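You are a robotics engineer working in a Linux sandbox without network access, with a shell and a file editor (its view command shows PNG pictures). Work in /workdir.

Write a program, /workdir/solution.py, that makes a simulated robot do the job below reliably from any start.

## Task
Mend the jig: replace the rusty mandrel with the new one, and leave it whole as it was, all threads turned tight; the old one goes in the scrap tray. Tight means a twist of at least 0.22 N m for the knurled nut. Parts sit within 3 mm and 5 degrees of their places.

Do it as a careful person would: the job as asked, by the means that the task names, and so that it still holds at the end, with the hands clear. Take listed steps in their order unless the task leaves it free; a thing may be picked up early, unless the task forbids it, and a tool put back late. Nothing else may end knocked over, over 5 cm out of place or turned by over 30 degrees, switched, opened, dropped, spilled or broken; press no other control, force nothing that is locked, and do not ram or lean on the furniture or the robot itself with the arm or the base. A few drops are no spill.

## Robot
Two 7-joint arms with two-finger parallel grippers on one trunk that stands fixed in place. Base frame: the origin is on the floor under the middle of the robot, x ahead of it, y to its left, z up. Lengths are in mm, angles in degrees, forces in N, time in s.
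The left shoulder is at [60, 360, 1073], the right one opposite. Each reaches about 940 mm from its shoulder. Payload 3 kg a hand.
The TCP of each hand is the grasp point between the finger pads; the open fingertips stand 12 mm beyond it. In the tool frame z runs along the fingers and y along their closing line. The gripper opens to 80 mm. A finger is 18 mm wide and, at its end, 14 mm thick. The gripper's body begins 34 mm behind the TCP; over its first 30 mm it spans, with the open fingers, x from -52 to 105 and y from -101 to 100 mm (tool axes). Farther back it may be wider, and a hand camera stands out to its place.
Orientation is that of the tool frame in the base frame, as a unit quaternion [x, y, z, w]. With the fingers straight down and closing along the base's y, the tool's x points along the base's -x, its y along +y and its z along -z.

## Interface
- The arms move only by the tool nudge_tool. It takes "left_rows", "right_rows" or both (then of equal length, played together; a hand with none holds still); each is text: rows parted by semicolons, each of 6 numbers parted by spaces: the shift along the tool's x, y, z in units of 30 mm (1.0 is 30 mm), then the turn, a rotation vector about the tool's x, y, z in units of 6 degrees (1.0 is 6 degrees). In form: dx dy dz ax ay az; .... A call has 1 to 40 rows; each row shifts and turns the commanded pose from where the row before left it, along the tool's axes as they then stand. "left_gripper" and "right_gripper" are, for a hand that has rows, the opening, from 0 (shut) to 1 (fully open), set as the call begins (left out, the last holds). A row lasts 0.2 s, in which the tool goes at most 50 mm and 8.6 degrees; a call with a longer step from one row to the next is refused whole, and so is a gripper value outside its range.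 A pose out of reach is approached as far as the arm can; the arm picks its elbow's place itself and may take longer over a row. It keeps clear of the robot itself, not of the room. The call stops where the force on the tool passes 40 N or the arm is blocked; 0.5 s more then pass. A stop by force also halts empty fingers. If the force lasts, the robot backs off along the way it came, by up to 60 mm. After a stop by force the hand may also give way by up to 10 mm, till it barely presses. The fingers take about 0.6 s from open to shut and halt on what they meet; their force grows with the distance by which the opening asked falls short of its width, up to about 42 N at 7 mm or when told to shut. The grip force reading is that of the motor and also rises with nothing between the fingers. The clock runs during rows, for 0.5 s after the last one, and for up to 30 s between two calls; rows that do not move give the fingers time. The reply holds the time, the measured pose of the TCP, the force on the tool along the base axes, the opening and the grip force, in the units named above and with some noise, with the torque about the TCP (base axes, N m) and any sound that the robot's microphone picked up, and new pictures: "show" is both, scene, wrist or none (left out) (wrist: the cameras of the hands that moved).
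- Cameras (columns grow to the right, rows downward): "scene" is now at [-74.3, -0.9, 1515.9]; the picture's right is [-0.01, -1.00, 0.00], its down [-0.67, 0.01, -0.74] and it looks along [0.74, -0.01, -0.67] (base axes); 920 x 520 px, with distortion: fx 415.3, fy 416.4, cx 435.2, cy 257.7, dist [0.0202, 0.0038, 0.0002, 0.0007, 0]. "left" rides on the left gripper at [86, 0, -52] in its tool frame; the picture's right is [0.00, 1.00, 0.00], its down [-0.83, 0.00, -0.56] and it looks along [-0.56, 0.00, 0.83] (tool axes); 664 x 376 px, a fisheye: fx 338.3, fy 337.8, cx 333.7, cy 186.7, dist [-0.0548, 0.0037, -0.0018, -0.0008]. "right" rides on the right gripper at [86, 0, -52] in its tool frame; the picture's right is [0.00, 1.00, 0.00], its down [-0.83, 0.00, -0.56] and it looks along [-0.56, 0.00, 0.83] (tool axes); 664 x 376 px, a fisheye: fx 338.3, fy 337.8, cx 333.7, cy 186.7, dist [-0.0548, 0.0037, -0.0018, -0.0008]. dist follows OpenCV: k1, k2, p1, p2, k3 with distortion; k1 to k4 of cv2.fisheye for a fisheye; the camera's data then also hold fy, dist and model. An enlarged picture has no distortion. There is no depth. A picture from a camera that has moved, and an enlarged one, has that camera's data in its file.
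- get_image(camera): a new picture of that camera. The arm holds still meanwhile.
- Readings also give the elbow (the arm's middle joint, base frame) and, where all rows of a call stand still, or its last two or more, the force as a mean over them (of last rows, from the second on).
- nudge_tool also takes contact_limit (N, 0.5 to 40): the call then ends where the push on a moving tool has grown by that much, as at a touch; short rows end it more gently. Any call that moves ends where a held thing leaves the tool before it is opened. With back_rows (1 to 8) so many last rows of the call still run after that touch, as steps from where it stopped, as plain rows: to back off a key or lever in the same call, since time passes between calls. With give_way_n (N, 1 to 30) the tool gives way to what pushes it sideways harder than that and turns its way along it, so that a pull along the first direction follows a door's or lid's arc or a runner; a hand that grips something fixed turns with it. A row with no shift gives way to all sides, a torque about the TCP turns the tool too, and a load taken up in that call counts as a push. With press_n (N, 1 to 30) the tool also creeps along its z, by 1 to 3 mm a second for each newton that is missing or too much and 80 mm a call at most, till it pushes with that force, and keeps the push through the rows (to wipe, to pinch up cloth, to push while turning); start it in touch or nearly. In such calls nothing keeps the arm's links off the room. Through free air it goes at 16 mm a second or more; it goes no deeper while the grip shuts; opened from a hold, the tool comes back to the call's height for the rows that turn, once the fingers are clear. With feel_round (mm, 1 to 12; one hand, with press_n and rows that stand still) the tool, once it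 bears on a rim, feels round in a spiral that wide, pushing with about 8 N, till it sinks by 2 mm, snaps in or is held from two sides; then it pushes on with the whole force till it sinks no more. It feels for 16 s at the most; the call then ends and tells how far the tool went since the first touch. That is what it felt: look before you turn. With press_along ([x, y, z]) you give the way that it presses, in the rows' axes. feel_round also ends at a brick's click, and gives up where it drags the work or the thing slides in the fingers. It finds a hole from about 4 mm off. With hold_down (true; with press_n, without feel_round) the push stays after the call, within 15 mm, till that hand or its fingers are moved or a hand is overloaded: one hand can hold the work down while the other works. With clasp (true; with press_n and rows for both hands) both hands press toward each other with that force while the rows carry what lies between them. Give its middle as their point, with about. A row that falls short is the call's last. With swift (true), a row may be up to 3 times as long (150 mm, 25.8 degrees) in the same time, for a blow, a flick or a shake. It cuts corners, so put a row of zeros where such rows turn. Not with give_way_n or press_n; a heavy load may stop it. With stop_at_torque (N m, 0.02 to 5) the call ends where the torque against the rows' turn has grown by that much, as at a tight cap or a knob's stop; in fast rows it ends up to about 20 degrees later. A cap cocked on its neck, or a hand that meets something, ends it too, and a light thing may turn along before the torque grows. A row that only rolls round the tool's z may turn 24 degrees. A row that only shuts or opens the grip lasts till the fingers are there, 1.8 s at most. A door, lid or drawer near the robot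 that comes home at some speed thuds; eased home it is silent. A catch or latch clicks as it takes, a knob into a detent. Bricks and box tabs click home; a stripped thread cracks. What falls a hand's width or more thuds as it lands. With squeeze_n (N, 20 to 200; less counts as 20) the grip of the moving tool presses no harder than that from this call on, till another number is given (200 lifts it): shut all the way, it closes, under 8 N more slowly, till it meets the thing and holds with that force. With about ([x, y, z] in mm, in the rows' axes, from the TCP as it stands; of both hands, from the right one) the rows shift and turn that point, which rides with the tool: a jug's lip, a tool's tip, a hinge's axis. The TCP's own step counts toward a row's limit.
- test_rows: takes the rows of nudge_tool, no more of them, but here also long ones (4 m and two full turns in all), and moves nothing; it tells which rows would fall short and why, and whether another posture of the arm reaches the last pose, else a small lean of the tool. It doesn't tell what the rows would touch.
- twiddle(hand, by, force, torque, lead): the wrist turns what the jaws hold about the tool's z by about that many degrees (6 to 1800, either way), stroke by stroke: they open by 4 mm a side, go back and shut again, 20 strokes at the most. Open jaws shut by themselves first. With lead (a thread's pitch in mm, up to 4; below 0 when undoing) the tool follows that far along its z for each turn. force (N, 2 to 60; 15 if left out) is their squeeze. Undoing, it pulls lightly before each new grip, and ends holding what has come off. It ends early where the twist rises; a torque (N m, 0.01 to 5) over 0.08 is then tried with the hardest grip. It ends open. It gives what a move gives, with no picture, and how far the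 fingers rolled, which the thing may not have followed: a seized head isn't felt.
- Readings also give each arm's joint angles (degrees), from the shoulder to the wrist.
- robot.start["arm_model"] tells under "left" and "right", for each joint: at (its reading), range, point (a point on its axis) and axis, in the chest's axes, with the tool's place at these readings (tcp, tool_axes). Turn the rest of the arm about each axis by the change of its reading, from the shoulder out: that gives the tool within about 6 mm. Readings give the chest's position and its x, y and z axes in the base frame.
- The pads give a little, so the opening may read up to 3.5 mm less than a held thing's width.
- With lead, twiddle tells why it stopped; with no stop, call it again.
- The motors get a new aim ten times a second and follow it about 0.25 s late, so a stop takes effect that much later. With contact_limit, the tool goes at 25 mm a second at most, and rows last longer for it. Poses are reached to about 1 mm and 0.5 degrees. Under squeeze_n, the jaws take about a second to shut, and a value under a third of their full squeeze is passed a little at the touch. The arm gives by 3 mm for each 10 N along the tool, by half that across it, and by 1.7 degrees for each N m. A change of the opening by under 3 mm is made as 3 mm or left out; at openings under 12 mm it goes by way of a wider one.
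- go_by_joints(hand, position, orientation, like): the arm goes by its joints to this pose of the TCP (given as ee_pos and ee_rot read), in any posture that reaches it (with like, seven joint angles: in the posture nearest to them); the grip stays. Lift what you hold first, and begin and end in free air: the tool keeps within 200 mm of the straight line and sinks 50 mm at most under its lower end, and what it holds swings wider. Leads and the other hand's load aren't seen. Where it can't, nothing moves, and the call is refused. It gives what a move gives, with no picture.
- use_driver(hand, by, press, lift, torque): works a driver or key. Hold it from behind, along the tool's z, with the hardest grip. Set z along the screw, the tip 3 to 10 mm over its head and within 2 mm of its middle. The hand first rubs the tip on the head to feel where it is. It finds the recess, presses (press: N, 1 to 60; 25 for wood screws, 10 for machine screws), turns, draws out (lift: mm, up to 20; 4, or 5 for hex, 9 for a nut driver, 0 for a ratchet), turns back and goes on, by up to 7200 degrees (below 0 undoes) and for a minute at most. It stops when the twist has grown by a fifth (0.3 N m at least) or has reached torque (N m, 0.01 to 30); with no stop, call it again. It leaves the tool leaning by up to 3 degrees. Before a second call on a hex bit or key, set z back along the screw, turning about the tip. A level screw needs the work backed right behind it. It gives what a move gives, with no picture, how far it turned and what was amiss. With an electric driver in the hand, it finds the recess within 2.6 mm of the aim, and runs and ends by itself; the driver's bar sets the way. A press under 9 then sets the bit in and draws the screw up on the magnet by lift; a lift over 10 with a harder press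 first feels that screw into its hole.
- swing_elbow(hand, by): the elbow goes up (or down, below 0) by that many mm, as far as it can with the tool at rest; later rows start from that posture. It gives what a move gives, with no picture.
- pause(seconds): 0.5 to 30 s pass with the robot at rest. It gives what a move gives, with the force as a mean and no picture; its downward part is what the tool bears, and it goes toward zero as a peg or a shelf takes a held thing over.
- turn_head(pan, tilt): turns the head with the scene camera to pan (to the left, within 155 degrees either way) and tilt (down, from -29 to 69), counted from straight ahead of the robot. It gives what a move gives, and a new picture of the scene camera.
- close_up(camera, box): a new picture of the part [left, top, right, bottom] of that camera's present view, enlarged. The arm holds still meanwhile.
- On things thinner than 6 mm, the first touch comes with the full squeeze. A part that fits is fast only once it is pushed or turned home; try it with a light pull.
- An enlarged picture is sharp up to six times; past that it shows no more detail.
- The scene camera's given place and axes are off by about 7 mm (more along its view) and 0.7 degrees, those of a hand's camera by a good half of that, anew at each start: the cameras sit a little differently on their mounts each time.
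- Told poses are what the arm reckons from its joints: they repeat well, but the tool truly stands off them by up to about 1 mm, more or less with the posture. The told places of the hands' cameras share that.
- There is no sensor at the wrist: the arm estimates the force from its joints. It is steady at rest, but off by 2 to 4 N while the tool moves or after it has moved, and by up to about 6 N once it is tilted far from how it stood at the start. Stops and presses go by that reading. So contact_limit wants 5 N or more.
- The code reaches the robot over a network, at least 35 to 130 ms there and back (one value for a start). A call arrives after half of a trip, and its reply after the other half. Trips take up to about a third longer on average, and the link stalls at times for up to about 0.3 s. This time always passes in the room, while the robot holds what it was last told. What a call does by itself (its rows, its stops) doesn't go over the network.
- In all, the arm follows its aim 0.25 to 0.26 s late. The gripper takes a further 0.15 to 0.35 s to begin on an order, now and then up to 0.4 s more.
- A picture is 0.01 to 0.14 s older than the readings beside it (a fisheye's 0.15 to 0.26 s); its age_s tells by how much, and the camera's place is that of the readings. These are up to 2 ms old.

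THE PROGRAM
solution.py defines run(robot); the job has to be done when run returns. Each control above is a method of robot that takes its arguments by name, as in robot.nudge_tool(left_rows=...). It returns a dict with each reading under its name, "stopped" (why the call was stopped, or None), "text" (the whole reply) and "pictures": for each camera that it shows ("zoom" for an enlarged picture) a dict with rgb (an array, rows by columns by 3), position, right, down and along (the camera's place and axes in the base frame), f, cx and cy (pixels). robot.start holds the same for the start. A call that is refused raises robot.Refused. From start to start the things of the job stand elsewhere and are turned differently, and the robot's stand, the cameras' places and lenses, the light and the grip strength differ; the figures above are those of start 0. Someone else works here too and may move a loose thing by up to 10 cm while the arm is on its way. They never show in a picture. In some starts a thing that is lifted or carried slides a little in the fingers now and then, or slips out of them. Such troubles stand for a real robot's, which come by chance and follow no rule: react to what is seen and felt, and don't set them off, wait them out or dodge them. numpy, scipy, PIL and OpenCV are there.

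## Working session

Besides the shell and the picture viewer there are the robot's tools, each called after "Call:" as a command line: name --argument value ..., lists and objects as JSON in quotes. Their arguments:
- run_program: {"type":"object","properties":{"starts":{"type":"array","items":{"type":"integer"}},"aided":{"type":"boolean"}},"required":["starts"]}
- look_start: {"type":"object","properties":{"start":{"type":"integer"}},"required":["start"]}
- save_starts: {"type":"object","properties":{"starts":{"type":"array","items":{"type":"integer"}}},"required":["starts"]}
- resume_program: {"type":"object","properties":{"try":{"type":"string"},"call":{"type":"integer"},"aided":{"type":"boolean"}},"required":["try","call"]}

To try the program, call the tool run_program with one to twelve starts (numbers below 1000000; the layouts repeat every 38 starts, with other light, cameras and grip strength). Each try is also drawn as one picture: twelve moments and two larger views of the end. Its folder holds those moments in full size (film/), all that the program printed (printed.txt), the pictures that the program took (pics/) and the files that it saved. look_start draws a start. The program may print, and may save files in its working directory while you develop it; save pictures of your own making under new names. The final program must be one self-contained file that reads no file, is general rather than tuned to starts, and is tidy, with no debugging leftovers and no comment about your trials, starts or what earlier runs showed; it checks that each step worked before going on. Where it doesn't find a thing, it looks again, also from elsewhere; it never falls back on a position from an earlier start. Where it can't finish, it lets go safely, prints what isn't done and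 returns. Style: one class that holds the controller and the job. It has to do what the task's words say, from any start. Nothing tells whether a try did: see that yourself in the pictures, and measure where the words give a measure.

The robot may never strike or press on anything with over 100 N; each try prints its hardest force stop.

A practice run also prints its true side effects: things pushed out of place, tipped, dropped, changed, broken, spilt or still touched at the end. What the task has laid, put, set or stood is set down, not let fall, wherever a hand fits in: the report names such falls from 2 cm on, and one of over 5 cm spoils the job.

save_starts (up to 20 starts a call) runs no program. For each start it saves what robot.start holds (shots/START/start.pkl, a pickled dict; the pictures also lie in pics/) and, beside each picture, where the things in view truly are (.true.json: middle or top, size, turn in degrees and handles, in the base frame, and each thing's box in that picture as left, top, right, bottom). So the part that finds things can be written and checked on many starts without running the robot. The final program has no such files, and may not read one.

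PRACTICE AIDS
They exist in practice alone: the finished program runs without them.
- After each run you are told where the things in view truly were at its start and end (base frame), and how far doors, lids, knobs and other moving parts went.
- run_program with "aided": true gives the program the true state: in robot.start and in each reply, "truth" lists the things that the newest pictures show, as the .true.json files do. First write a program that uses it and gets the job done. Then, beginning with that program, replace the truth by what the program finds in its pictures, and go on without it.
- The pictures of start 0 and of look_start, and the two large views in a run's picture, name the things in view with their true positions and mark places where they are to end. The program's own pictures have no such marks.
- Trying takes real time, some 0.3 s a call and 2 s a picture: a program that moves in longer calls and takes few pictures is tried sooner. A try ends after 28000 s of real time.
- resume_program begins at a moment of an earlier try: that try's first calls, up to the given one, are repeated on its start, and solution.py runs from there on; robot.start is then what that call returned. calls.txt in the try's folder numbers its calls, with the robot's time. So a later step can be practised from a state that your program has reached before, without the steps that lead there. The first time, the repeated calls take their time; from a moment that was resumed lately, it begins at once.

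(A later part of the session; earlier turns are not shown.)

```bash
cd /workdir && cat src/c_arm.py && sed -n 1,420p src/d_job.py
```

```text
# -------------------------------------------------------------------------------------- arms

Arm = namedtuple("Arm", "at limits points axes tool shoulder")
SIDES = {"left": 1, "right": -1}
HOME = np.array([0, 10, 0, 115, 0, 55, 0])
LEAST_BENDS = np.array([-np.inf, -12, -np.inf, 26, -np.inf, 3, -np.inf])
SEEDS = np.array([[20, 40, 0, 90, *wrist, roll] for wrist in ((0, 60), (-130, 40), (130, 40))
                  for roll in (-150, -45, 60)])


def arm_of(start, hand):
    model = start["arm_model"][hand]
    chest = pose(start["chest position"], np.transpose(start["chest axes"]))
    axes = np.array([unit(chest[:3, :3] @ axis) for axis in model["axis"]])
    tool = pose(model["tcp"], Rotation.from_matrix(np.transpose(model["tool_axes"])).as_matrix())
    return Arm(np.array(model["at"]), np.array(model["range"]), apply(chest, model["point"]),
               axes, chest @ tool, apply(chest, (60, 360 * SIDES[hand], 0)))


def forward(arm, joints):
    """For rows of joint angles: the tool's poses, the joints' effects on it, the elbow's heights."""
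    chain, points, axes = np.tile(np.eye(4), (len(joints), 1, 1)), [], []
    for point, axis, change in zip(arm.points, arm.axes, np.radians(joints - arm.at).T):
        points.append(chain[:, :3, :3] @ point + chain[:, :3, 3])
        axes.append(chain[:, :3, :3] @ axis)
        link = np.tile(np.eye(4), (len(joints), 1, 1))
        link[:, :3, :3] = Rotation.from_rotvec(np.outer(change, axis)).as_matrix()
        link[:, :3, 3] = point - link[:, :3, :3] @ point
        chain = chain @ link
    tools, points, axes = chain @ arm.tool, np.stack(points, 1), np.stack(axes, 1)
    slopes = np.concatenate([np.cross(axes, tools[:, None, :3, 3] - points) / 300, axes], 2)
    return tools, slopes, points[:, 3, 2]


def inverse(arm, goal, joints, rounds):
    """Leads rows of joint angles to a pose, and gives the degrees left to the nearest limit.

    The shoulder, the elbow and the wrist count as at a limit where they are about straight.
    """
    low, high = np.maximum(arm.limits[:, 0], LEAST_BENDS), arm.limits[:, 1]
    for k in range(rounds + 4):
        tools, slopes, _ = forward(arm, joints)
        turns = Rotation.from_matrix(goal[..., :3, :3] @ tools[:, :3, :3].transpose(0, 2, 1))
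        miss = np.hstack([(goal[..., :3, 3] - tools[:, :3, 3]) / 300, turns.as_rotvec()])
        push = np.exp(np.minimum(0, low - joints) / 18) - np.exp((joints - high) / 18)
        step = (0.6 * push - 0.002 * joints * (np.arange(7) == 2)) * (k < rounds)
        left = miss - np.einsum("nji,nj->ni", slopes, step)
        square = slopes.transpose(0, 2, 1) @ slopes + 1e-3 * np.eye(6)
        step += (slopes @ np.linalg.solve(square, left[..., None]))[..., 0]
        step /= np.maximum(1, np.abs(step).max(axis=1, keepdims=True) / 0.35)
        joints = np.clip(joints + np.degrees(step), *arm.limits.T)
    slack = np.minimum(joints - low, high - joints).min(axis=1)
    return joints, np.where(np.linalg.norm(miss, axis=1) < 0.005, slack, -np.inf)


def follow(arm, joints, goals):
    """The postures in which straight moves from a posture end, and their slack."""
    start = forward(arm, joints[None])[0][0]
    turns = Rotation.from_matrix(goals[:, :3, :3] @ start[:3, :3].T).as_rotvec()
    joints, passed = np.tile(joints, (len(goals), 1)), True
    for share in np.linspace(0, 1, 9)[1:]:
        between = start + share * (goals - start)
        between[:, :3, :3] = Rotation.from_rotvec(share * turns).as_matrix() @ start[:3, :3]
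        joints, slack = inverse(arm, between, joints, 2)
        passed &= slack > 2
    return joints, np.where(passed, slack, -np.inf)


def postures(arm, joints, goals, detour, probes):
    """For each goal the best posture and its ease, which is its slack there and nearby.

    A posture that no straight move leads to costs the detour, and is tried for the first goals
    only. The probes are further poses, counted from the goal, that the arm has to reach.
    """
    first = np.arange(min(len(goals), 80))
    which = np.r_[np.arange(len(goals)), np.repeat(first, len(SEEDS))]
    tools = goals[which]
    others = inverse(arm, tools[len(goals):], np.tile(SEEDS, (len(first), 1)), 22)
    joints, slack = map(np.concatenate, zip(follow(arm, joints, goals), others))
    for nearby in (pose(110 * Z) @ tools, *[tools @ probe for probe in probes]):
        live = slack > 4
        if live.any():
            slack[live] = np.minimum(slack[live], inverse(arm, nearby[live], joints[live], 2)[1])
    ease = np.where(slack > 4, np.minimum(slack, 25), -np.inf)
    ease[len(goals):] -= detour
    order = np.lexsort((-ease, which))
    best = order[np.searchsorted(which[order], np.arange(len(goals)))]
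    return joints[best], ease[best]


# --------------------------------------------------------------------------------------- job

# grip and first: the tool in the part's frame, as last seen and as it was planned.
Hold = namedtuple("Hold", "name width grip first")
Choice = namedtuple("Choice", "score index tool joints")
Pick = namedtuple("Pick", "score hand place grip joints")

WORK_AREA = [(x, y, BENCH_HEIGHT) for x in (500, 1000) for y in (-480, 480)]
PARKS = {hand: pose((620, 380 * side, 1020), pointing(180, 90)) for hand, side in SIDES.items()}
WAITING_Y = 330
STROKE = 16
NUT_TOUCH = 32.3    # from the nut's axis to the TCP, as the shut fingertips touch the knurl
TIGHT_DRAG = 17     # N along the knurl, which is 0.3 N m
HOPS = [0 * X] + [radius * heading(azimuth) for radius in (1.8, 3.4)
                  for azimuth in (0, 180, 60, 240, 120, 300)]


class Trouble(Exception):
    """A step did not go as planned."""


class Mender:
    """Works both arms and does the job."""

    def __init__(self, robot):
        self.robot, self.state = robot, dict(robot.start)
        self.arms = {hand: arm_of(robot.start, hand) for hand in SIDES}
        self.aims = {hand: self.tool(hand) for hand in SIDES}      # the commanded poses
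        self.lenses = robot.start["pictures"]
        self.mounts = {hand: np.linalg.inv(self.tool(hand)) @ eye_of(self.lenses[hand])
                       for hand in SIDES}
        self.head = eye_of(self.lenses["scene"])
        self.fixes = {}                       # how each camera truly sits on its mount
        self.places, self.doubts = {}, {}     # where the things are believed to be
        self.holds, self.lost = {}, set()
        self.first_view = self.bench = None
        self.hands = list(SIDES)              # the one that is to work the nut comes first
        self.active = self.hands[0]
        self.tight = self.checked = False
        self.random = np.random.default_rng(0)
        self.setbacks = 0                     # how often the present step has failed

    # What is known.

    def tool(self, hand):
        rotation = Rotation.from_quat(self.state[f"{hand}_ee_rot"]).as_matrix()
        return pose(self.state[f"{hand}_ee_pos"], rotation)

    def width(self, hand):
        return self.state[f"{hand}_grip_width"]

    def joints(self, hand):
        return np.array(self.state[f"{hand}_joint angles"], float)

    def downward(self, hand):
        return (-self.tool(hand)[2, :3]).tolist()

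    def bench_level(self):
        return self.places["jig"][2, 3] if "jig" in self.places else BENCH_HEIGHT

    def holder_of(self, name):
        return next((hand for hand, hold in self.holds.items() if hold.name == name), None)

    def free_hands(self):
        return [hand for hand in self.hands if hand not in self.holds]

    def others(self, *names):
        return [name for name in self.places if name not in names and name not in self.lost]

    def pieces(self, names):
        return [part for name in names for part in placed(SHAPES[name], self.places[name])]

    def obstacles(self, *ignored):
        points = [apply(self.places[name], SKINS[name]) for name in self.others(*ignored)]
        return np.vstack([self.bench.walls if self.bench else np.zeros((0, 3)), *points])

    def within(self, carrier, place):
        return np.linalg.inv(self.places[carrier]) @ place

    def in_tray(self, place):
        return (np.abs(self.within("tray", place)[:3, 3]) < (90, 46, 24)).all()

    def carrier(self, name):
        """The thing that a part stands in or lies in, if any."""
        if name not in PARTS or name in self.lost or self.holder_of(name):
            return None
        for carrier, seats in (("jig", [pose()]), ("holder", HOLDER_SEATS)):
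            if carrier in self.places:
                place = self.within(carrier, self.places[name])
                near = min(np.linalg.norm((place - seat)[:2, 3]) for seat in seats)
                if near < 10 and abs(place[2, 2]) > 0.9:
                    return carrier
        return "tray" if "tray" in self.places and self.in_tray(self.places[name]) else None

    def seat(self, name, rise=0):
        return self.places["jig"] @ pose((SEATS[name] + rise) * Z)

    def rise(self, name):
        """How far a part is above its seat in the jig."""
        return self.within("jig", self.places[name])[2, 3] - SEATS[name]

    def seated(self, name):
        if self.carrier(name) != "jig":
            return False
        angle = min(apart(self.places[name], seat)[1] for _, seat in self.seats(name))
        return abs(self.rise(name)) < 3 and angle < 5

    def in_way(self, name):
        """Whether a part is still in a hand, or where the hands work on the jig."""
        points = apply(self.places[name], SKINS[name])
        return name not in self.lost and (
            self.holder_of(name) or gap(WORKING_ROOM, self.places["jig"], points) < -5)

    def nut_aside(self):
        if self.holder_of("nut"):
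            return abs(self.places["nut"][1, 3]) > WAITING_Y - 20
        return not self.in_way("nut")

    # Moving.

    def call(self, control, **arguments):
        """Uses a control of the robot and keeps track of what the hands hold."""
        reply = getattr(self.robot, control)(**arguments)
        self.state.update(reply)
        if reply["stopped"] or "press_n" in arguments or "out of reach" in reply["text"]:
            self.aims[self.active] = self.tool(self.active)
        for hand in list(self.holds):
            self.mind_hold(hand)
        return reply

    def mind_hold(self, hand):
        """Tells by the opening whether a part has slipped out, or how far a mandrel has slid."""
        (name, width, grip, first), now = self.holds[hand], self.width(hand)
        self.places[name] = self.tool(hand) @ np.linalg.inv(grip)
        if now < PARTS[name].widths[0]:
            del self.holds[hand]
            self.lost.add(name)
            raise Trouble(f"the {NAMES[name]} slipped out of the fingers")
        if PARTS[name] is MANDREL and abs(width - now) > 0.3:
            slide = pose(TAPER * (width - now) * Z)
            self.holds[hand] = Hold(name, now, slide @ grip, slide @ first)
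            self.mind_hold(hand)

    def play(self, hand, way, **options):
        """Leads a hand through poses, and tells why it stopped if it did."""
        self.active = hand
        for k in range(0, len(way), 40):
            rows = rows_of([self.aims[hand], *way[k:k + 40]])
            self.aims[hand] = way[k:k + 40][-1]
            stopped = self.call("nudge_tool", **{f"{hand}_rows": rows}, **options)["stopped"]
            if stopped:
                return stopped
        return None

    def drive(self, hand, way):
        """Leads a hand through free air, and sees that it gets there."""
        for _ in range(2):
            stopped = self.play(hand, way)
            if not stopped and (apart(self.tool(hand), way[-1]) < (3, 2)).all():
                return
            self.aims[hand] = self.tool(hand)
            if stopped or apart(self.tool(hand), way[-1])[0] > 30:
                break
            way = line(self.aims[hand], way[-1], 6, 3)
        raise Trouble(f"the {hand} hand did not get to its goal ({stopped or 'it fell short'})")

    def move(self, hand, goal):
        self.drive(hand, line(self.aims[hand], goal, 12, 4))

    def feel(self, hand, goal, step, limit, enough):
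        """Moves gently till the goal or a touch, and tells whether it came near enough.

        The force reading drifts, so an early stop is tried once more, a little more firmly.
        """
        start = self.aims[hand]
        for push in (limit, limit + 3):
            self.play(hand, line(self.aims[hand], goal, step), contact_limit=push)
            if apart(self.tool(hand), goal)[0] < enough:
                return True
            self.play(hand, line(self.tool(hand), start, 2)[:1])
        return False

    def spread(self, hand, opening):
        self.play(hand, [self.aims[hand]], **{f"{hand}_gripper": min(1, opening / 80)})

    def lift_elbow(self, hand):
        """Brings the elbow back up, for it sinks as the arm works and straightens the wrist."""
        arm, joints = self.arms[hand], self.joints(hand)[None]
        better = inverse(arm, forward(arm, joints)[0], joints, 30)[0]
        rise = float(forward(arm, better)[2][0] - forward(arm, joints)[2][0])
        if rise > 15:
            self.call("swing_elbow", hand=hand, by=rise)

    def lifts(self, hand, tools):
        """How far poses of a hand have to be raised for it and its part to be clear of all."""
        body, hold = hand_shape(round(self.width(hand))), self.holds.get(hand)
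        if hold:
            body = body + placed(SHAPES[hold.name], np.linalg.inv(hold.grip))
        obstacles, lifts = self.obstacles(hold and hold.name), []
        for tool in tools:
            lifts.append(max(0, self.bench_level() + 25 - lowest(body, tool)))
            while gap(body, shifted(tool, lifts[-1] * Z), obstacles) < 15:
                lifts[-1] += 6
        return lifts

    def lift_clear(self, hand):
        """Draws a held part straight up, and farther if it slides in the fingers meanwhile."""
        for _ in range(3):
            if hand in self.holds and (lift := self.lifts(hand, [self.aims[hand]])[0]) > 6:
                self.move(hand, shifted(self.aims[hand], lift * Z))

    def route(self, hand, goal):
        """A way along the straight line to a pose, raised wherever something is near."""
        start, pace = self.aims[hand], 20 if hand in self.holds else 35
        steps = [start, *line(start, goal, pace, 7)]
        lifts = maximum_filter1d(self.lifts(hand, steps), 3)
        lifts = np.minimum(np.maximum.accumulate(lifts), np.maximum.accumulate(lifts[::-1])[::-1])
        steps = [shifted(step, lift * Z) for step, lift in zip(steps, lifts)]
        return [*line(start, steps[0], pace / 2), *through([steps[0], *steps], 1.3 * pace),
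                *through([steps[-1], steps[-1], goal], pace / 2)]

    def passable(self, hand, way):
        rows = rows_of([self.aims[hand], *way[::-1][::len(way) // 40 + 1][::-1]])
        return "every row is in reach" in self.robot.test_rows(**{f"{hand}_rows": rows})["text"]

    def drawn_in(self, hand, place, reach, height):
        """The pose, brought within a reach of the shoulder and to a height over the bench."""
        outward = (place[:3, 3] - self.arms[hand].shoulder) * (1, 1, 0)
        back = max(0, np.linalg.norm(outward) - reach) * unit(outward)
        return shifted(place, (self.bench_level() + height - place[2, 3]) * Z - back)

    def swing(self, hand, goal, like):
        """Changes to the posture that suits a goal, by short hops of the joints high in the air."""
        arm = self.arms[hand]
        self.drive(hand, self.route(hand, self.drawn_in(hand, self.aims[hand], 660, 300)))
        change = follow(arm, like, self.drawn_in(hand, goal, 660, 300)[None])[0] - self.joints(hand)
        hops = int(np.abs(change).max() / 70) + 1
        between = self.joints(hand) + change * np.arange(1, hops + 1)[:, None] / hops
        for tool, joints in zip(forward(arm, between)[0], between):
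            tool[2, 3] = max(tool[2, 3], self.bench_level() + 300)
            self.call("go_by_joints", hand=hand, position=tool[:3, 3].tolist(), like=joints.tolist(),
                      orientation=Rotation.from_matrix(tool[:3, :3]).as_quat().tolist())
            self.aims[hand] = self.tool(hand) if self.state["stopped"] else tool

    def travel(self, hand, goal, like):
        """Goes to a pose and ends in about that posture."""
        ends, slack = follow(self.arms[hand], self.joints(hand), goal[None])
        way = self.route(hand, goal)
        if slack[0] < 0 or np.abs(ends[0] - like).max() > 90 or not self.passable(hand, way):
            self.swing(hand, goal, like)
            way = self.route(hand, goal)
            if not self.passable(hand, way):
                raise Trouble(f"the {hand} arm can't reach its goal")
        self.drive(hand, way)
        self.lift_elbow(hand)

    def park(self, *hands):
        for hand in hands:
            if hand not in self.holds and apart(self.tool(hand), PARKS[hand])[0] > 20:
                self.travel(hand, PARKS[hand], HOME)

    def make_way(self, hand):
        self.park(*[other for other in SIDES if other != hand])

    # Looking.

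    def view(self, camera, points=None):
        """An enlarged picture that holds the points, or all that a hand's camera sees."""
        lens, eye = self.lenses[camera], self.head
        if camera in SIDES:
            self.call("pause", seconds=0.5)
            eye = self.tool(camera) @ self.mounts[camera]
        part = [0, 0, *lens["rgb"].shape[1::-1]]
        if points is not None:
            part = box_round(lens, apply(np.linalg.inv(eye), points))
        picture = self.robot.close_up(camera=camera, box=part)["pictures"]["zoom"]
        return View(channels(picture["rgb"]), eye_of(picture) @ self.fixes.get(camera, pose()),
                    picture["f"], np.array([picture["cx"], picture["cy"]]))

    def turn_head(self, pan):
        self.head = eye_of(self.call("turn_head", pan=pan, tilt=42)["pictures"]["scene"])

    def overview(self, pan):
        self.turn_head(pan)
        return self.view("scene", apply(turned(pan * Z), WORK_AREA))

    def calibrate(self, camera, view, shape, place, errors, blockers=()):
        """Learns how a camera truly sits, from a shape whose pose is known. Corrects the view."""
        found = match(view, shape, place,
                      moves_about(view.eye[:3, 3], np.eye(3), place) * np.repeat(errors, 3), blockers)
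        if found.quality < 0.5:
            raise Trouble(f"the {camera} camera could not be checked")
        eye = place @ np.linalg.inv(found.place) @ view.eye
        self.fixes[camera] = self.fixes.get(camera, pose()) @ np.linalg.inv(view.eye) @ eye
        return view._replace(eye=eye)

    def blockers(self, *names):
        """What may hide the named things. The tray is too shallow to count."""
        covers = [placed(finger_cover(self.width(hand), 16), self.tool(hand)) for hand in SIDES]
        return sum(covers, self.pieces(self.others("tray", *names)))

    def locate(self, view, name, guesses, least, possible=lambda place: True):
        """Puts a thing where it best fits the picture, and tells whether it fits anywhere.

        A guess is a pose and its errors. The likelier guesses come first.
        """
        blockers = self.blockers(name)
        fits = [match(view, SHAPES[name], *guess, blockers) for guess in guesses]
        fits = [found._replace(score=found.score * 0.98 ** k) for k, found in enumerate(fits)
                if found.quality > least and possible(found.place)]
        if not fits:
            return False
        place, self.doubts[name], *_ = max(fits, key=lambda found: found.score)
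        if name in PARTS:
            ray = view.eye[:3, 3] - place[:3, 3]
            sunk = max(0, self.bench_level() - 0.5 - lowest(SHAPES[name], place))
            place = shifted(place, sunk * ray / max(ray[2], 0.5 * np.linalg.norm(ray)))
        elif name in self.places:
            place = nearest([place, place @ turned(180 * Z)], self.places[name])
            for rider in [rider for rider in self.places if self.carrier(rider) == name]:
                self.places[rider] = place @ self.within(name, self.places[rider])
        self.places[name] = place
        self.lost.discard(name)
        if self.carrier(name) == "holder":
            seat = HOLDER_SEATS[int(self.within("holder", place)[0, 3] > 0)]
            self.places[name] = pose(apply(self.places["holder"], seat[:3, 3]), level(place)[:3, :3])
        return True

    def locate_held(self, view, hand):
        """Sees how a part sits in the fingers, where it may have slid down or swung."""
        hold, tool, best, least = self.holds[hand], self.tool(hand), None, 0.5
        for grip, down, swing in ((hold.grip, 2.5, 1.2), (hold.first, 6, 6)):
            place = tool @ np.linalg.inv(grip)
            axes = np.column_stack([np.cross(tool[:3, 1], place[:3, 2]), tool[:3, 1], place[:3, 2]])
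            errors = moves_about(apply(tool, 3 * Z), axes, place) * (1.2, 0.5, down, 0.5, swing, 0.5)
            if least < 1 and (found := match(view, SHAPES[hold.name], place, errors,
                                             self.blockers(hold.name))).quality > least:
                best, least = found.place, found.quality + 0.15
        if best is not None:
            self.places[hold.name] = best
            self.holds[hand] = hold._replace(grip=self.within(hold.name, tool))

    def check_camera(self, hand):
        """Calibrates a hand's camera by the finger pads, before it is first used."""
        if hand not in self.fixes:
            self.spread(hand, 46)
            marks, tool = pad_marks(self.width(hand)), self.tool(hand)
            view = self.view(hand, apply(tool, [(x, y, 0) for x in (-12, 24) for y in (-42, 42)]))
            self.calibrate(hand, view, marks, tool, (4.5, 0.3),
                           placed(finger_cover(self.width(hand), 1.5), tool))

    def look(self, hand, *names):
        """Renews the poses of things with a hand's camera, those of their carriers first."""
        self.check_camera(hand)
        names = list(dict.fromkeys([*filter(None, map(self.carrier, names)), *names]))
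        view = self.view(hand, np.vstack([apply(self.places[name], SKINS[name]) for name in names]))
        for name in names:
            errors = np.linalg.cholesky(self.doubts[name] + doubt_of(1, 0.6, 0.2, 0.4))
            if self.holder_of(name):
                self.locate_held(view, hand)
            elif not self.locate(view, name, [(self.places[name], errors)], 0.48) and name != "jig":
                self.lost.add(name)
                raise Trouble(f"the {NAMES[name]} is not where it was expected")

    def overlook(self, point, hand=None):
        """Brings a camera high over the bench in front of a point, and tells whose it is."""
        hand = hand or max(self.free_hands(), key=lambda hand: SIDES[hand] * point[1])
        outward = point - self.arms[hand].shoulder
        azimuth = np.degrees(np.arctan2(outward[1], outward[0]))
        tool = pose(point - 100 * heading(azimuth), pointing(180 + azimuth, 90))
        self.make_way(hand)
        self.travel(hand, self.drawn_in(hand, tool, 700, 240), HOME)
        self.check_camera(hand)
        return hand

    def niches(self, name):
        """The places in the jig and in the holder where a part may stand."""
        if name == "rest":
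            return [self.seat(name), *[self.seat(name, 16) @ turned(yaw * Z) for yaw in (0, -6, 6)],
                    *[self.seat(name, -3) @ turned(yaw * Z) for yaw in range(25, 160, 8)]]
        if name == "nut":
            return [self.seat(name, THREAD_LENGTH)]
        seats = HOLDER_SEATS if name == "new" and "holder" in self.others() else []
        taken = "jig" in (self.carrier(other) for other in self.others(name, "rest", "nut"))
        return [self.places["holder"] @ seat for seat in seats] + [self.seat(name)] * (not taken)

    def vacant(self, name, place):
        """Whether a thing can be at a place: over the bench, and not inside something else."""
        riders = [rider for rider in self.places if self.carrier(rider) == name]
        solids = self.pieces(self.others("tray", name, *riders))
        return ((not self.bench or over_bench(self.bench, place[:3, 3]))
                and gap(solids, pose(), apply(place, SKINS[name])) > -4)

    def find(self, name, view, centre, half):
        """Searches a picture for a lost thing: in its niches, lying on something, or leaning."""
        def in_sight(place):
            dots = apply(place, SKINS[name][::5])
            return np.mean(framed(view, project(view, dots)[0], 0)
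                           & ~hidden(view.eye[:3, 3], dots, self.blockers(name))) > 0.3

        def possible(place):
            return (self.vacant(name, place) and in_sight(place)
                    and (name != "new" or looks_bright(view, place)))

        def raised(place):
            ray = view.eye[:3, 3] - place[:3, 3]
            heights = (0, 10, 20, 30) if name in PARTS else (0,)
            return next(filter(possible, (shifted(place, z * ray / ray[2]) for z in heights)), None)

        def tried(places, doubts, *terms):
            guesses = [(place, np.sqrt(doubt)) for doubt in doubts for place in places]
            return self.locate(view, name, guesses, *terms)

        def anywhere():
            stances = [turned(yaw * Z) @ stance for stance in STANCES[name]
                       for yaw in yaws_of(name, stance)]
            places = search(view, SHAPES[name], stances, centre, half, self.pieces(self.others()))
            return [place for place in map(raised, places) if place is not None][:6]
```

```bash
cd /workdir && sed -n 420,1012p src/d_job.py | head -330
```

```text
            return [place for place in map(raised, places) if place is not None][:6]

        if name in PARTS:
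            niches = list(filter(in_sight, self.niches(name)))
            found = (tried(niches, [doubt_of(1.5, 2, 1.5, 3)], 0.55) or tried(
                anywhere(), [doubt_of(7, 2, 1, 6), doubt_of(9, 9, 9, 6)], 0.66, possible))
        else:
            found = tried(anywhere(), [doubt_of(5, 0.7, 0.3, 3)], 0.68)
        if found:
            sway = apart(self.places[name], view.eye)[0] / 300
            self.doubts[name] += doubt_of(sway, 0.3, 0.1, sway / 3)
        return found

    def square(self, camera, centre, half):
        """An enlarged picture of a square of the bench, with its centre and half its side."""
        corners = itertools.product((-half, half), (-half, half), (0, 60))
        return self.view(camera, centre + np.array(list(corners))), centre, half

    def ground_under(self, name):
        return np.r_[self.places[name][:2, 3], self.bench_level()]

    def squares(self, name):
        """Pictures from one place after another: round where a thing was last, then all over."""
        middle = self.ground_under("jig") * (1, 0, 1)
        centres = [middle + y * Y for y in (0, -280, 280)]
        if name in self.places:
            centres.insert(0, self.ground_under(name))
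            yield self.square(self.active, centres[0], 90)
        else:
            yield self.first_view, middle, 480
        self.park(*SIDES)
        self.turn_head(0)
        for centre in centres:
            yield self.square("scene", centre, 180)
        for centre in centres:
            yield self.square(self.overlook(centre), centre, 180)

    def find_lost(self):
        """Searches for the lost things. A loose part has to be seen a second time, from above."""
        for name in [name for name in NAMES if name in self.lost]:
            for square in self.squares(name):
                if self.find(name, *square) and name in PARTS and self.carrier(name) in (None, "tray"):
                    centre = self.ground_under(name)
                    square = self.square(self.overlook(centre), centre, 90)
                    self.lost.add(name)
                    self.find(name, *square)
                if name not in self.lost:
                    break
        if self.lost:
            raise Trouble("can't find the " + " and the ".join(NAMES[name] for name in self.lost))

    def survey(self):
        """Finds the jig from afar and from near, and corrects the scene camera by it."""
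        whole, stances = SHAPES["whole"], [turned(yaw * Z) for yaw in yaws_of("jig", pose())]
        self.park(*SIDES)
        for pan in (0, 30, -30):
            view = self.overview(pan)
            guesses = search(view, whole, stances, 750 * heading(pan) + BENCH_HEIGHT * Z, 500)
            errors = np.sqrt(doubt_of(5, 8, 0.2, 3))
            fits = [match(view, whole, guess, errors) for guess in guesses[:6]]
            found = max(fits, key=lambda found: found.score, default=None)
            if found and found.quality > 0.5:
                break
        else:
            raise Trouble("can't find the jig")
        self.places, self.doubts = {"whole": found.place}, {"whole": doubt_of(12, 12, 0.1, 2)}
        self.lost = set()
        self.look(self.overlook(found.place[:3, 3], self.hands[0]), "whole")
        jig = self.places["whole"]
        self.first_view = self.calibrate("scene", view, whole, jig, (7, 0.5))
        self.places = {"jig": jig, **{name: jig @ STACK[name] for name in STACK}}
        self.doubts = {name: doubt_of(0.5, 0.5, 0.2, 0.4) for name in self.places}
        self.lost = {"holder", "tray", "new"}

    def map_bench(self):
        centre = self.ground_under("jig") * (1, 0, 1)
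        self.bench = bench_map(self.first_view, centre, self.pieces(self.others()))
        self.hands.sort(key=lambda hand: SIDES[hand] * self.within("jig", self.places["new"])[1, 3])

    # Planning. A goal is a pair of a cost and a part's pose.

    def seats(self, name):
        if name == "rest":
            return [(0, self.seat(name)), (40, self.seat(name) @ turned(180 * Z))]
        rises = (THREAD_LENGTH, 12, 18, 24) if name == "nut" else (0,)
        return [(rise - rises[0], self.seat(name, rise) @ turned(yaw * Z))
                for rise in rises for yaw in range(0, 360, 5)]

    def tray_places(self):
        return [((abs(along) + abs(yaw)) / 2,
                 self.places["tray"] @ pose((along, 0, TRAY_FLOOR), turn((end + yaw) * Z)) @ LYING)
                for end in (0, 180) for yaw in (0, -8, 8, -16, 16) for along in (0, -14, 14)]

    def spots(self, name, stance, bias, roomy=45):
        """Free places on the bench, the near ones first. A bias adds to the cost of points."""
        taken = self.pieces(self.others(name)) + placed(WORKING_ROOM, self.places["jig"])
        here = self.places[name][:3, 3]
        return free_places(self.bench, taken, name, stance, lambda points: (
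            bias(points) + 0.05 * np.linalg.norm(points - here, axis=1)), roomy)

    def reaches(self, points):
        """How far each arm has to reach out for points."""
        return np.array([np.linalg.norm((points - arm.shoulder)[:, :2], axis=1)
                         for arm in self.arms.values()])

    def bench_places(self, name):
        """Where to lay a part. Ground that both arms reach is kept for passing a mandrel on."""
        def bias(points):
            reach = self.reaches(points).max(axis=0)
            if name == "rest" and not self.tight:
                return 0.3 * np.maximum(0, 800 - reach)
            return 30 + 0.6 * np.maximum(0, reach - 730)

        return [(cost + extra, place) for extra, stance in PARTS[name].laid
                for cost, place in self.spots(name, stance, bias, 90 if name == "nut" else 45)]

    def choose(self, hand, joints, tools, costs, body, obstacles, detour, probes=()):
        """Of some poses for a hand, the one that is cheap, easy to reach and has room, if any.

        It costs extra to bring the wrist over to the other arm's side. After setbacks the choice
        is varied, and less room will do.
        """
        across = np.maximum(0, -SIDES[hand] * (tools @ pose(-250 * Z))[:, 1, 3])
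        costs = costs + 0.15 * across + self.random.normal(0, 3 * self.setbacks, len(costs))
        far = np.linalg.norm(tools[:, :3, 3] - self.arms[hand].shoulder, axis=1) > 1000
        low = lowest(body, tools) < np.minimum(lowest(body[:2], tools), self.bench_level() + 3) - 1
        costs[far | low] = np.inf
        order = np.argsort(costs)[:np.isfinite(costs).sum()]
        if not len(order):
            return None
        reached, ease = postures(self.arms[hand], joints, tools[order], detour, probes)
        scores, best = ease - costs[order], None
        for k in np.argsort(-scores)[:np.isfinite(scores).sum()]:
            if best and scores[k] + 24 <= best.score:
                break
            room = gap(body, tools[order[k]], obstacles)
            score = scores[k] + np.interp(room, (-8, 8, 15, 17), (-34, 14, 14, 24))
            if room > 1 - self.setbacks and (not best or score > best.score):
                best = Choice(score, order[k], tools[order[k]], reached[k])
        return best

    def plan_put(self, hand, name, place, grip, joints, goals):
        """The best goal for a part that a hand holds at a place, if it reaches one."""
        if not goals:
            return None
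        costs, places = map(np.array, zip(*goals))
        turns = np.degrees(Rotation.from_matrix(places[:, :3, :3] @ place[:3, :3].T).magnitude())
        obstacles = self.obstacles(name)
        if name != "old":
            obstacles = np.vstack([obstacles, apply(self.places["tray"], FULL_TRAY)])
        return self.choose(hand, joints, over_ground(name, places, grip)[0], costs + 0.1 * turns,
                           swept_hand(round(PARTS[name].widths[1]) + 7), obstacles, 30)

    def plan_held(self, name, goals):
        hand = self.holder_of(name)
        return self.plan_put(hand, name, self.places[name], self.holds[hand].grip,
                             self.joints(hand), goals)

    def plan_pick(self, name, goals, hands):
        """The best hand and grip with which to bring a part to one of the goals, if any."""
        frames, obstacles, best = np.array(alike(name, self.places[name])), self.obstacles(), None
        for (k, hand), (cost, grip) in itertools.product(enumerate(hands), PARTS[name].grips):
            tools, lifts = over_ground(name, frames, grip)
            costs = np.where(lifts < 9, 3 * lifts + 10 * k + cost, np.inf)
            pick = self.choose(hand, self.joints(hand), tools, costs,
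                               swept_hand(PARTS[name].opening), obstacles, 3)
            if not pick or best and pick.score + 49 < best.score:
                continue
            frame = frames[pick.index]
            put = self.plan_put(hand, name, frame, np.linalg.inv(frame) @ pick.tool, pick.joints, goals)
            if put and (not best or pick.score + put.score > best.score):
                best = Pick(pick.score + put.score, hand, frame, grip, pick.joints)
        return best

    # Handling parts.

    def inspect(self, hand, name, tool, joints):
        """Looks at a part from a distance, with the hand already turned as for the grip."""
        mount, middle = self.mounts[hand], self.places[name][:3, 3]
        options = list(itertools.product((230, 290), (0, 12, -12, -22)))
        tools = [pose(middle, tool[:3, :3]) @ pose(-apply(mount, distance * turn(up * X) @ Z))
                 for distance, up in options]
        choice = self.choose(hand, joints, np.array(tools), 2.0 * np.arange(len(tools)),
                             placed(hand_shape(60), pose(10 * Z)), self.obstacles(), np.inf)
        if choice:
            self.make_way(hand)
            self.travel(hand, choice.tool, choice.joints)
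            self.look(hand, name)

    def face(self, hand, name, grip, joints):
        """Brings the open hand in front of a part, looking again till the part's pose is sure."""
        def front():
            return over_ground(name, self.places[name], grip)[0] @ pose(-STANDOFF * Z)

        self.make_way(hand)
        self.spread(hand, PARTS[name].opening)
        self.travel(hand, front(), joints)
        for _ in range(3):
            self.look(hand, name)
            change = apart(self.aims[hand], front())[0]
            if change > 20:
                break
            self.move(hand, front())
            if change < 5:
                return
        raise Trouble(f"the {NAMES[name]} lies otherwise than it seemed")

    def grasp(self, hand, name, tool):
        """Comes in along the fingers and shuts them."""
        if not self.feel(hand, tool, 3, 8, 4):
            raise Trouble(f"something is in the way of the grip on the {NAMES[name]}")
        self.spread(hand, 0)
        low, high = PARTS[name].widths
        if not low < self.width(hand) < high:
            self.doubts[name] += doubt_of(4, 3, 3, 4)
            raise Trouble(f"the fingers missed the {NAMES[name]}")

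    def hold(self, hand, name, grip):
        """Notes a part as held, and lifts it out."""
        self.holds[hand] = Hold(name, self.width(hand), grip, grip)
        self.lift_clear(hand)

    def back_off(self, hand):
        """Opens the fingers a little and draws them back."""
        self.spread(hand, self.width(hand) + 11)
        self.play(hand, line(self.aims[hand], self.aims[hand] @ pose(-STANDOFF * Z), 9))

    def release(self, hand, place):
        """Lets go of a part that should come to rest at a place, and sees where it did."""
        name = self.holds.pop(hand).name
        self.places[name] = place
        fitted = self.carrier(name) == "jig"
        self.doubts[name] = doubt_of(0.3, 1, 0.4, 0.3) if fitted else doubt_of(3, 2, 2, 3)
        self.back_off(hand)
        self.look(hand, name)

    def way_out(self, name):
        """The free shift over the bench that gives a part the most room within easy reach."""
        place, obstacles, best = self.places[name], self.obstacles(name), (-np.inf, None)
        least = min(0, gap(SHAPES[name], place, obstacles)) - 1
        for way in map(heading, range(0, 360, 15)):
            for length in range(10, 130, 10):
                moved = shifted(place, length * way)
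                room = gap(SHAPES[name], moved, obstacles)
                if room < least or not over_bench(self.bench, moved[:3, 3] + 70 * way):
                    break
                score = room - max(0, self.reaches(moved[None, :3, 3]).min() - 700) - length / 10
                if length > 30 and score > best[0]:
                    best = score, length * way
        return best[1]

    def drag_clear(self, name):
        """Drags a part that can't be gripped where it lies, under the shut fingertips."""
        place, size, shift = self.places[name], np.ptp(SKINS[name], axis=0), self.way_out(name)
        if shift is None:
            return
        length = place[:3, size.argmax()] * size.max()
        options = list(itertools.product((0, 0.25, -0.25), (90, 72, 55), range(0, 360, 15)))
        tools = np.array([pose(place[:3, 3] + share * length + 20 * Z, pointing(azimuth, dip))
                          for share, dip, azimuth in options])
        costs = np.array([60 * abs(share) + (90 - dip) / 3 for share, dip, _ in options])
        passed = np.vstack([self.obstacles(name) - share * shift for share in np.linspace(0, 1, 5)])
        for hand in self.free_hands():
            choice = self.choose(hand, self.joints(hand), tools, costs, swept_hand(0), passed, 3)
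            if choice:
                self.make_way(hand)
                self.spread(hand, 0)
                self.travel(hand, shifted(choice.tool, 20 * Z), choice.joints)
                self.play(hand, line(self.aims[hand], shifted(choice.tool, -15 * Z), 2),
                          contact_limit=5)
                self.play(hand, line(self.tool(hand), shifted(self.tool(hand), shift), 4),
                          press_n=8, press_along=self.downward(hand))
                self.move(hand, shifted(self.tool(hand), STANDOFF * Z))
                return

    def fetch(self, name, goals):
        """Gets a part into a hand: for one of the goals, or else to lay it where that can be done."""
        if not self.holder_of(name):
            hands = self.free_hands()
            for near in (False, True):
                pick = (self.plan_pick(name, goals(), hands)
                        or self.plan_pick(name, self.bench_places(name), hands))
                if not pick:
                    if self.setbacks and not self.carrier(name):
                        self.drag_clear(name)
                    self.lost.add(name)
                    raise Trouble(f"no hand can take the {NAMES[name]}")
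                hands, self.places[name] = [pick.hand], pick.place
                if not near:
                    self.inspect(pick.hand, name, pick.place @ pick.grip, pick.joints)
            self.face(pick.hand, name, pick.grip, pick.joints)
            tool = over_ground(name, self.places[name], pick.grip)[0]
            self.grasp(pick.hand, name, tool)
            self.hold(pick.hand, name, self.within(name, tool))
        self.make_way(self.holder_of(name))
        return self.holder_of(name)

    def lay(self, name, goals):
        """Sets a part down at one of the goals, or else on a free spot of the bench."""
        def plan():
            for options in (goals, lambda: self.bench_places(name)):
                places = options()
                if put := self.plan_held(name, places):
                    return put, places[put.index][1]
            return None

        hand = self.fetch(name, goals)
        first = plan()
        if not first:
            self.holds[hand] = self.holds[hand]._replace(grip=self.holds[hand].first)
            raise Trouble(f"there is no place to lay the {NAMES[name]}")
        put, place = first
        self.travel(hand, shifted(put.tool, 50 * Z), put.joints)
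        self.look(hand, *(("tray", name) if self.in_tray(place) else (name,)))
        put, place = plan() or first
        self.travel(hand, shifted(put.tool, 20 * Z), put.joints)
        if not self.feel(hand, shifted(put.tool, -5 * Z), 1.5, 7, 9):
            raise Trouble(f"something is in the way of the {NAMES[name]}")
        self.release(hand, place)

    def present(self, name, heights):
        """Brings a part over its seat and lowers it by stages, looking and correcting at each.

        Gives the hand and the seat in the jig's frame. If the grip won't do for the seat, the
        part is laid down to be taken anew.
        """
        hand, goals = self.fetch(name, lambda: self.seats(name)), self.seats(name)
        put = self.plan_held(name, goals)
        if not put:
            self.lay(name, lambda: [])
```

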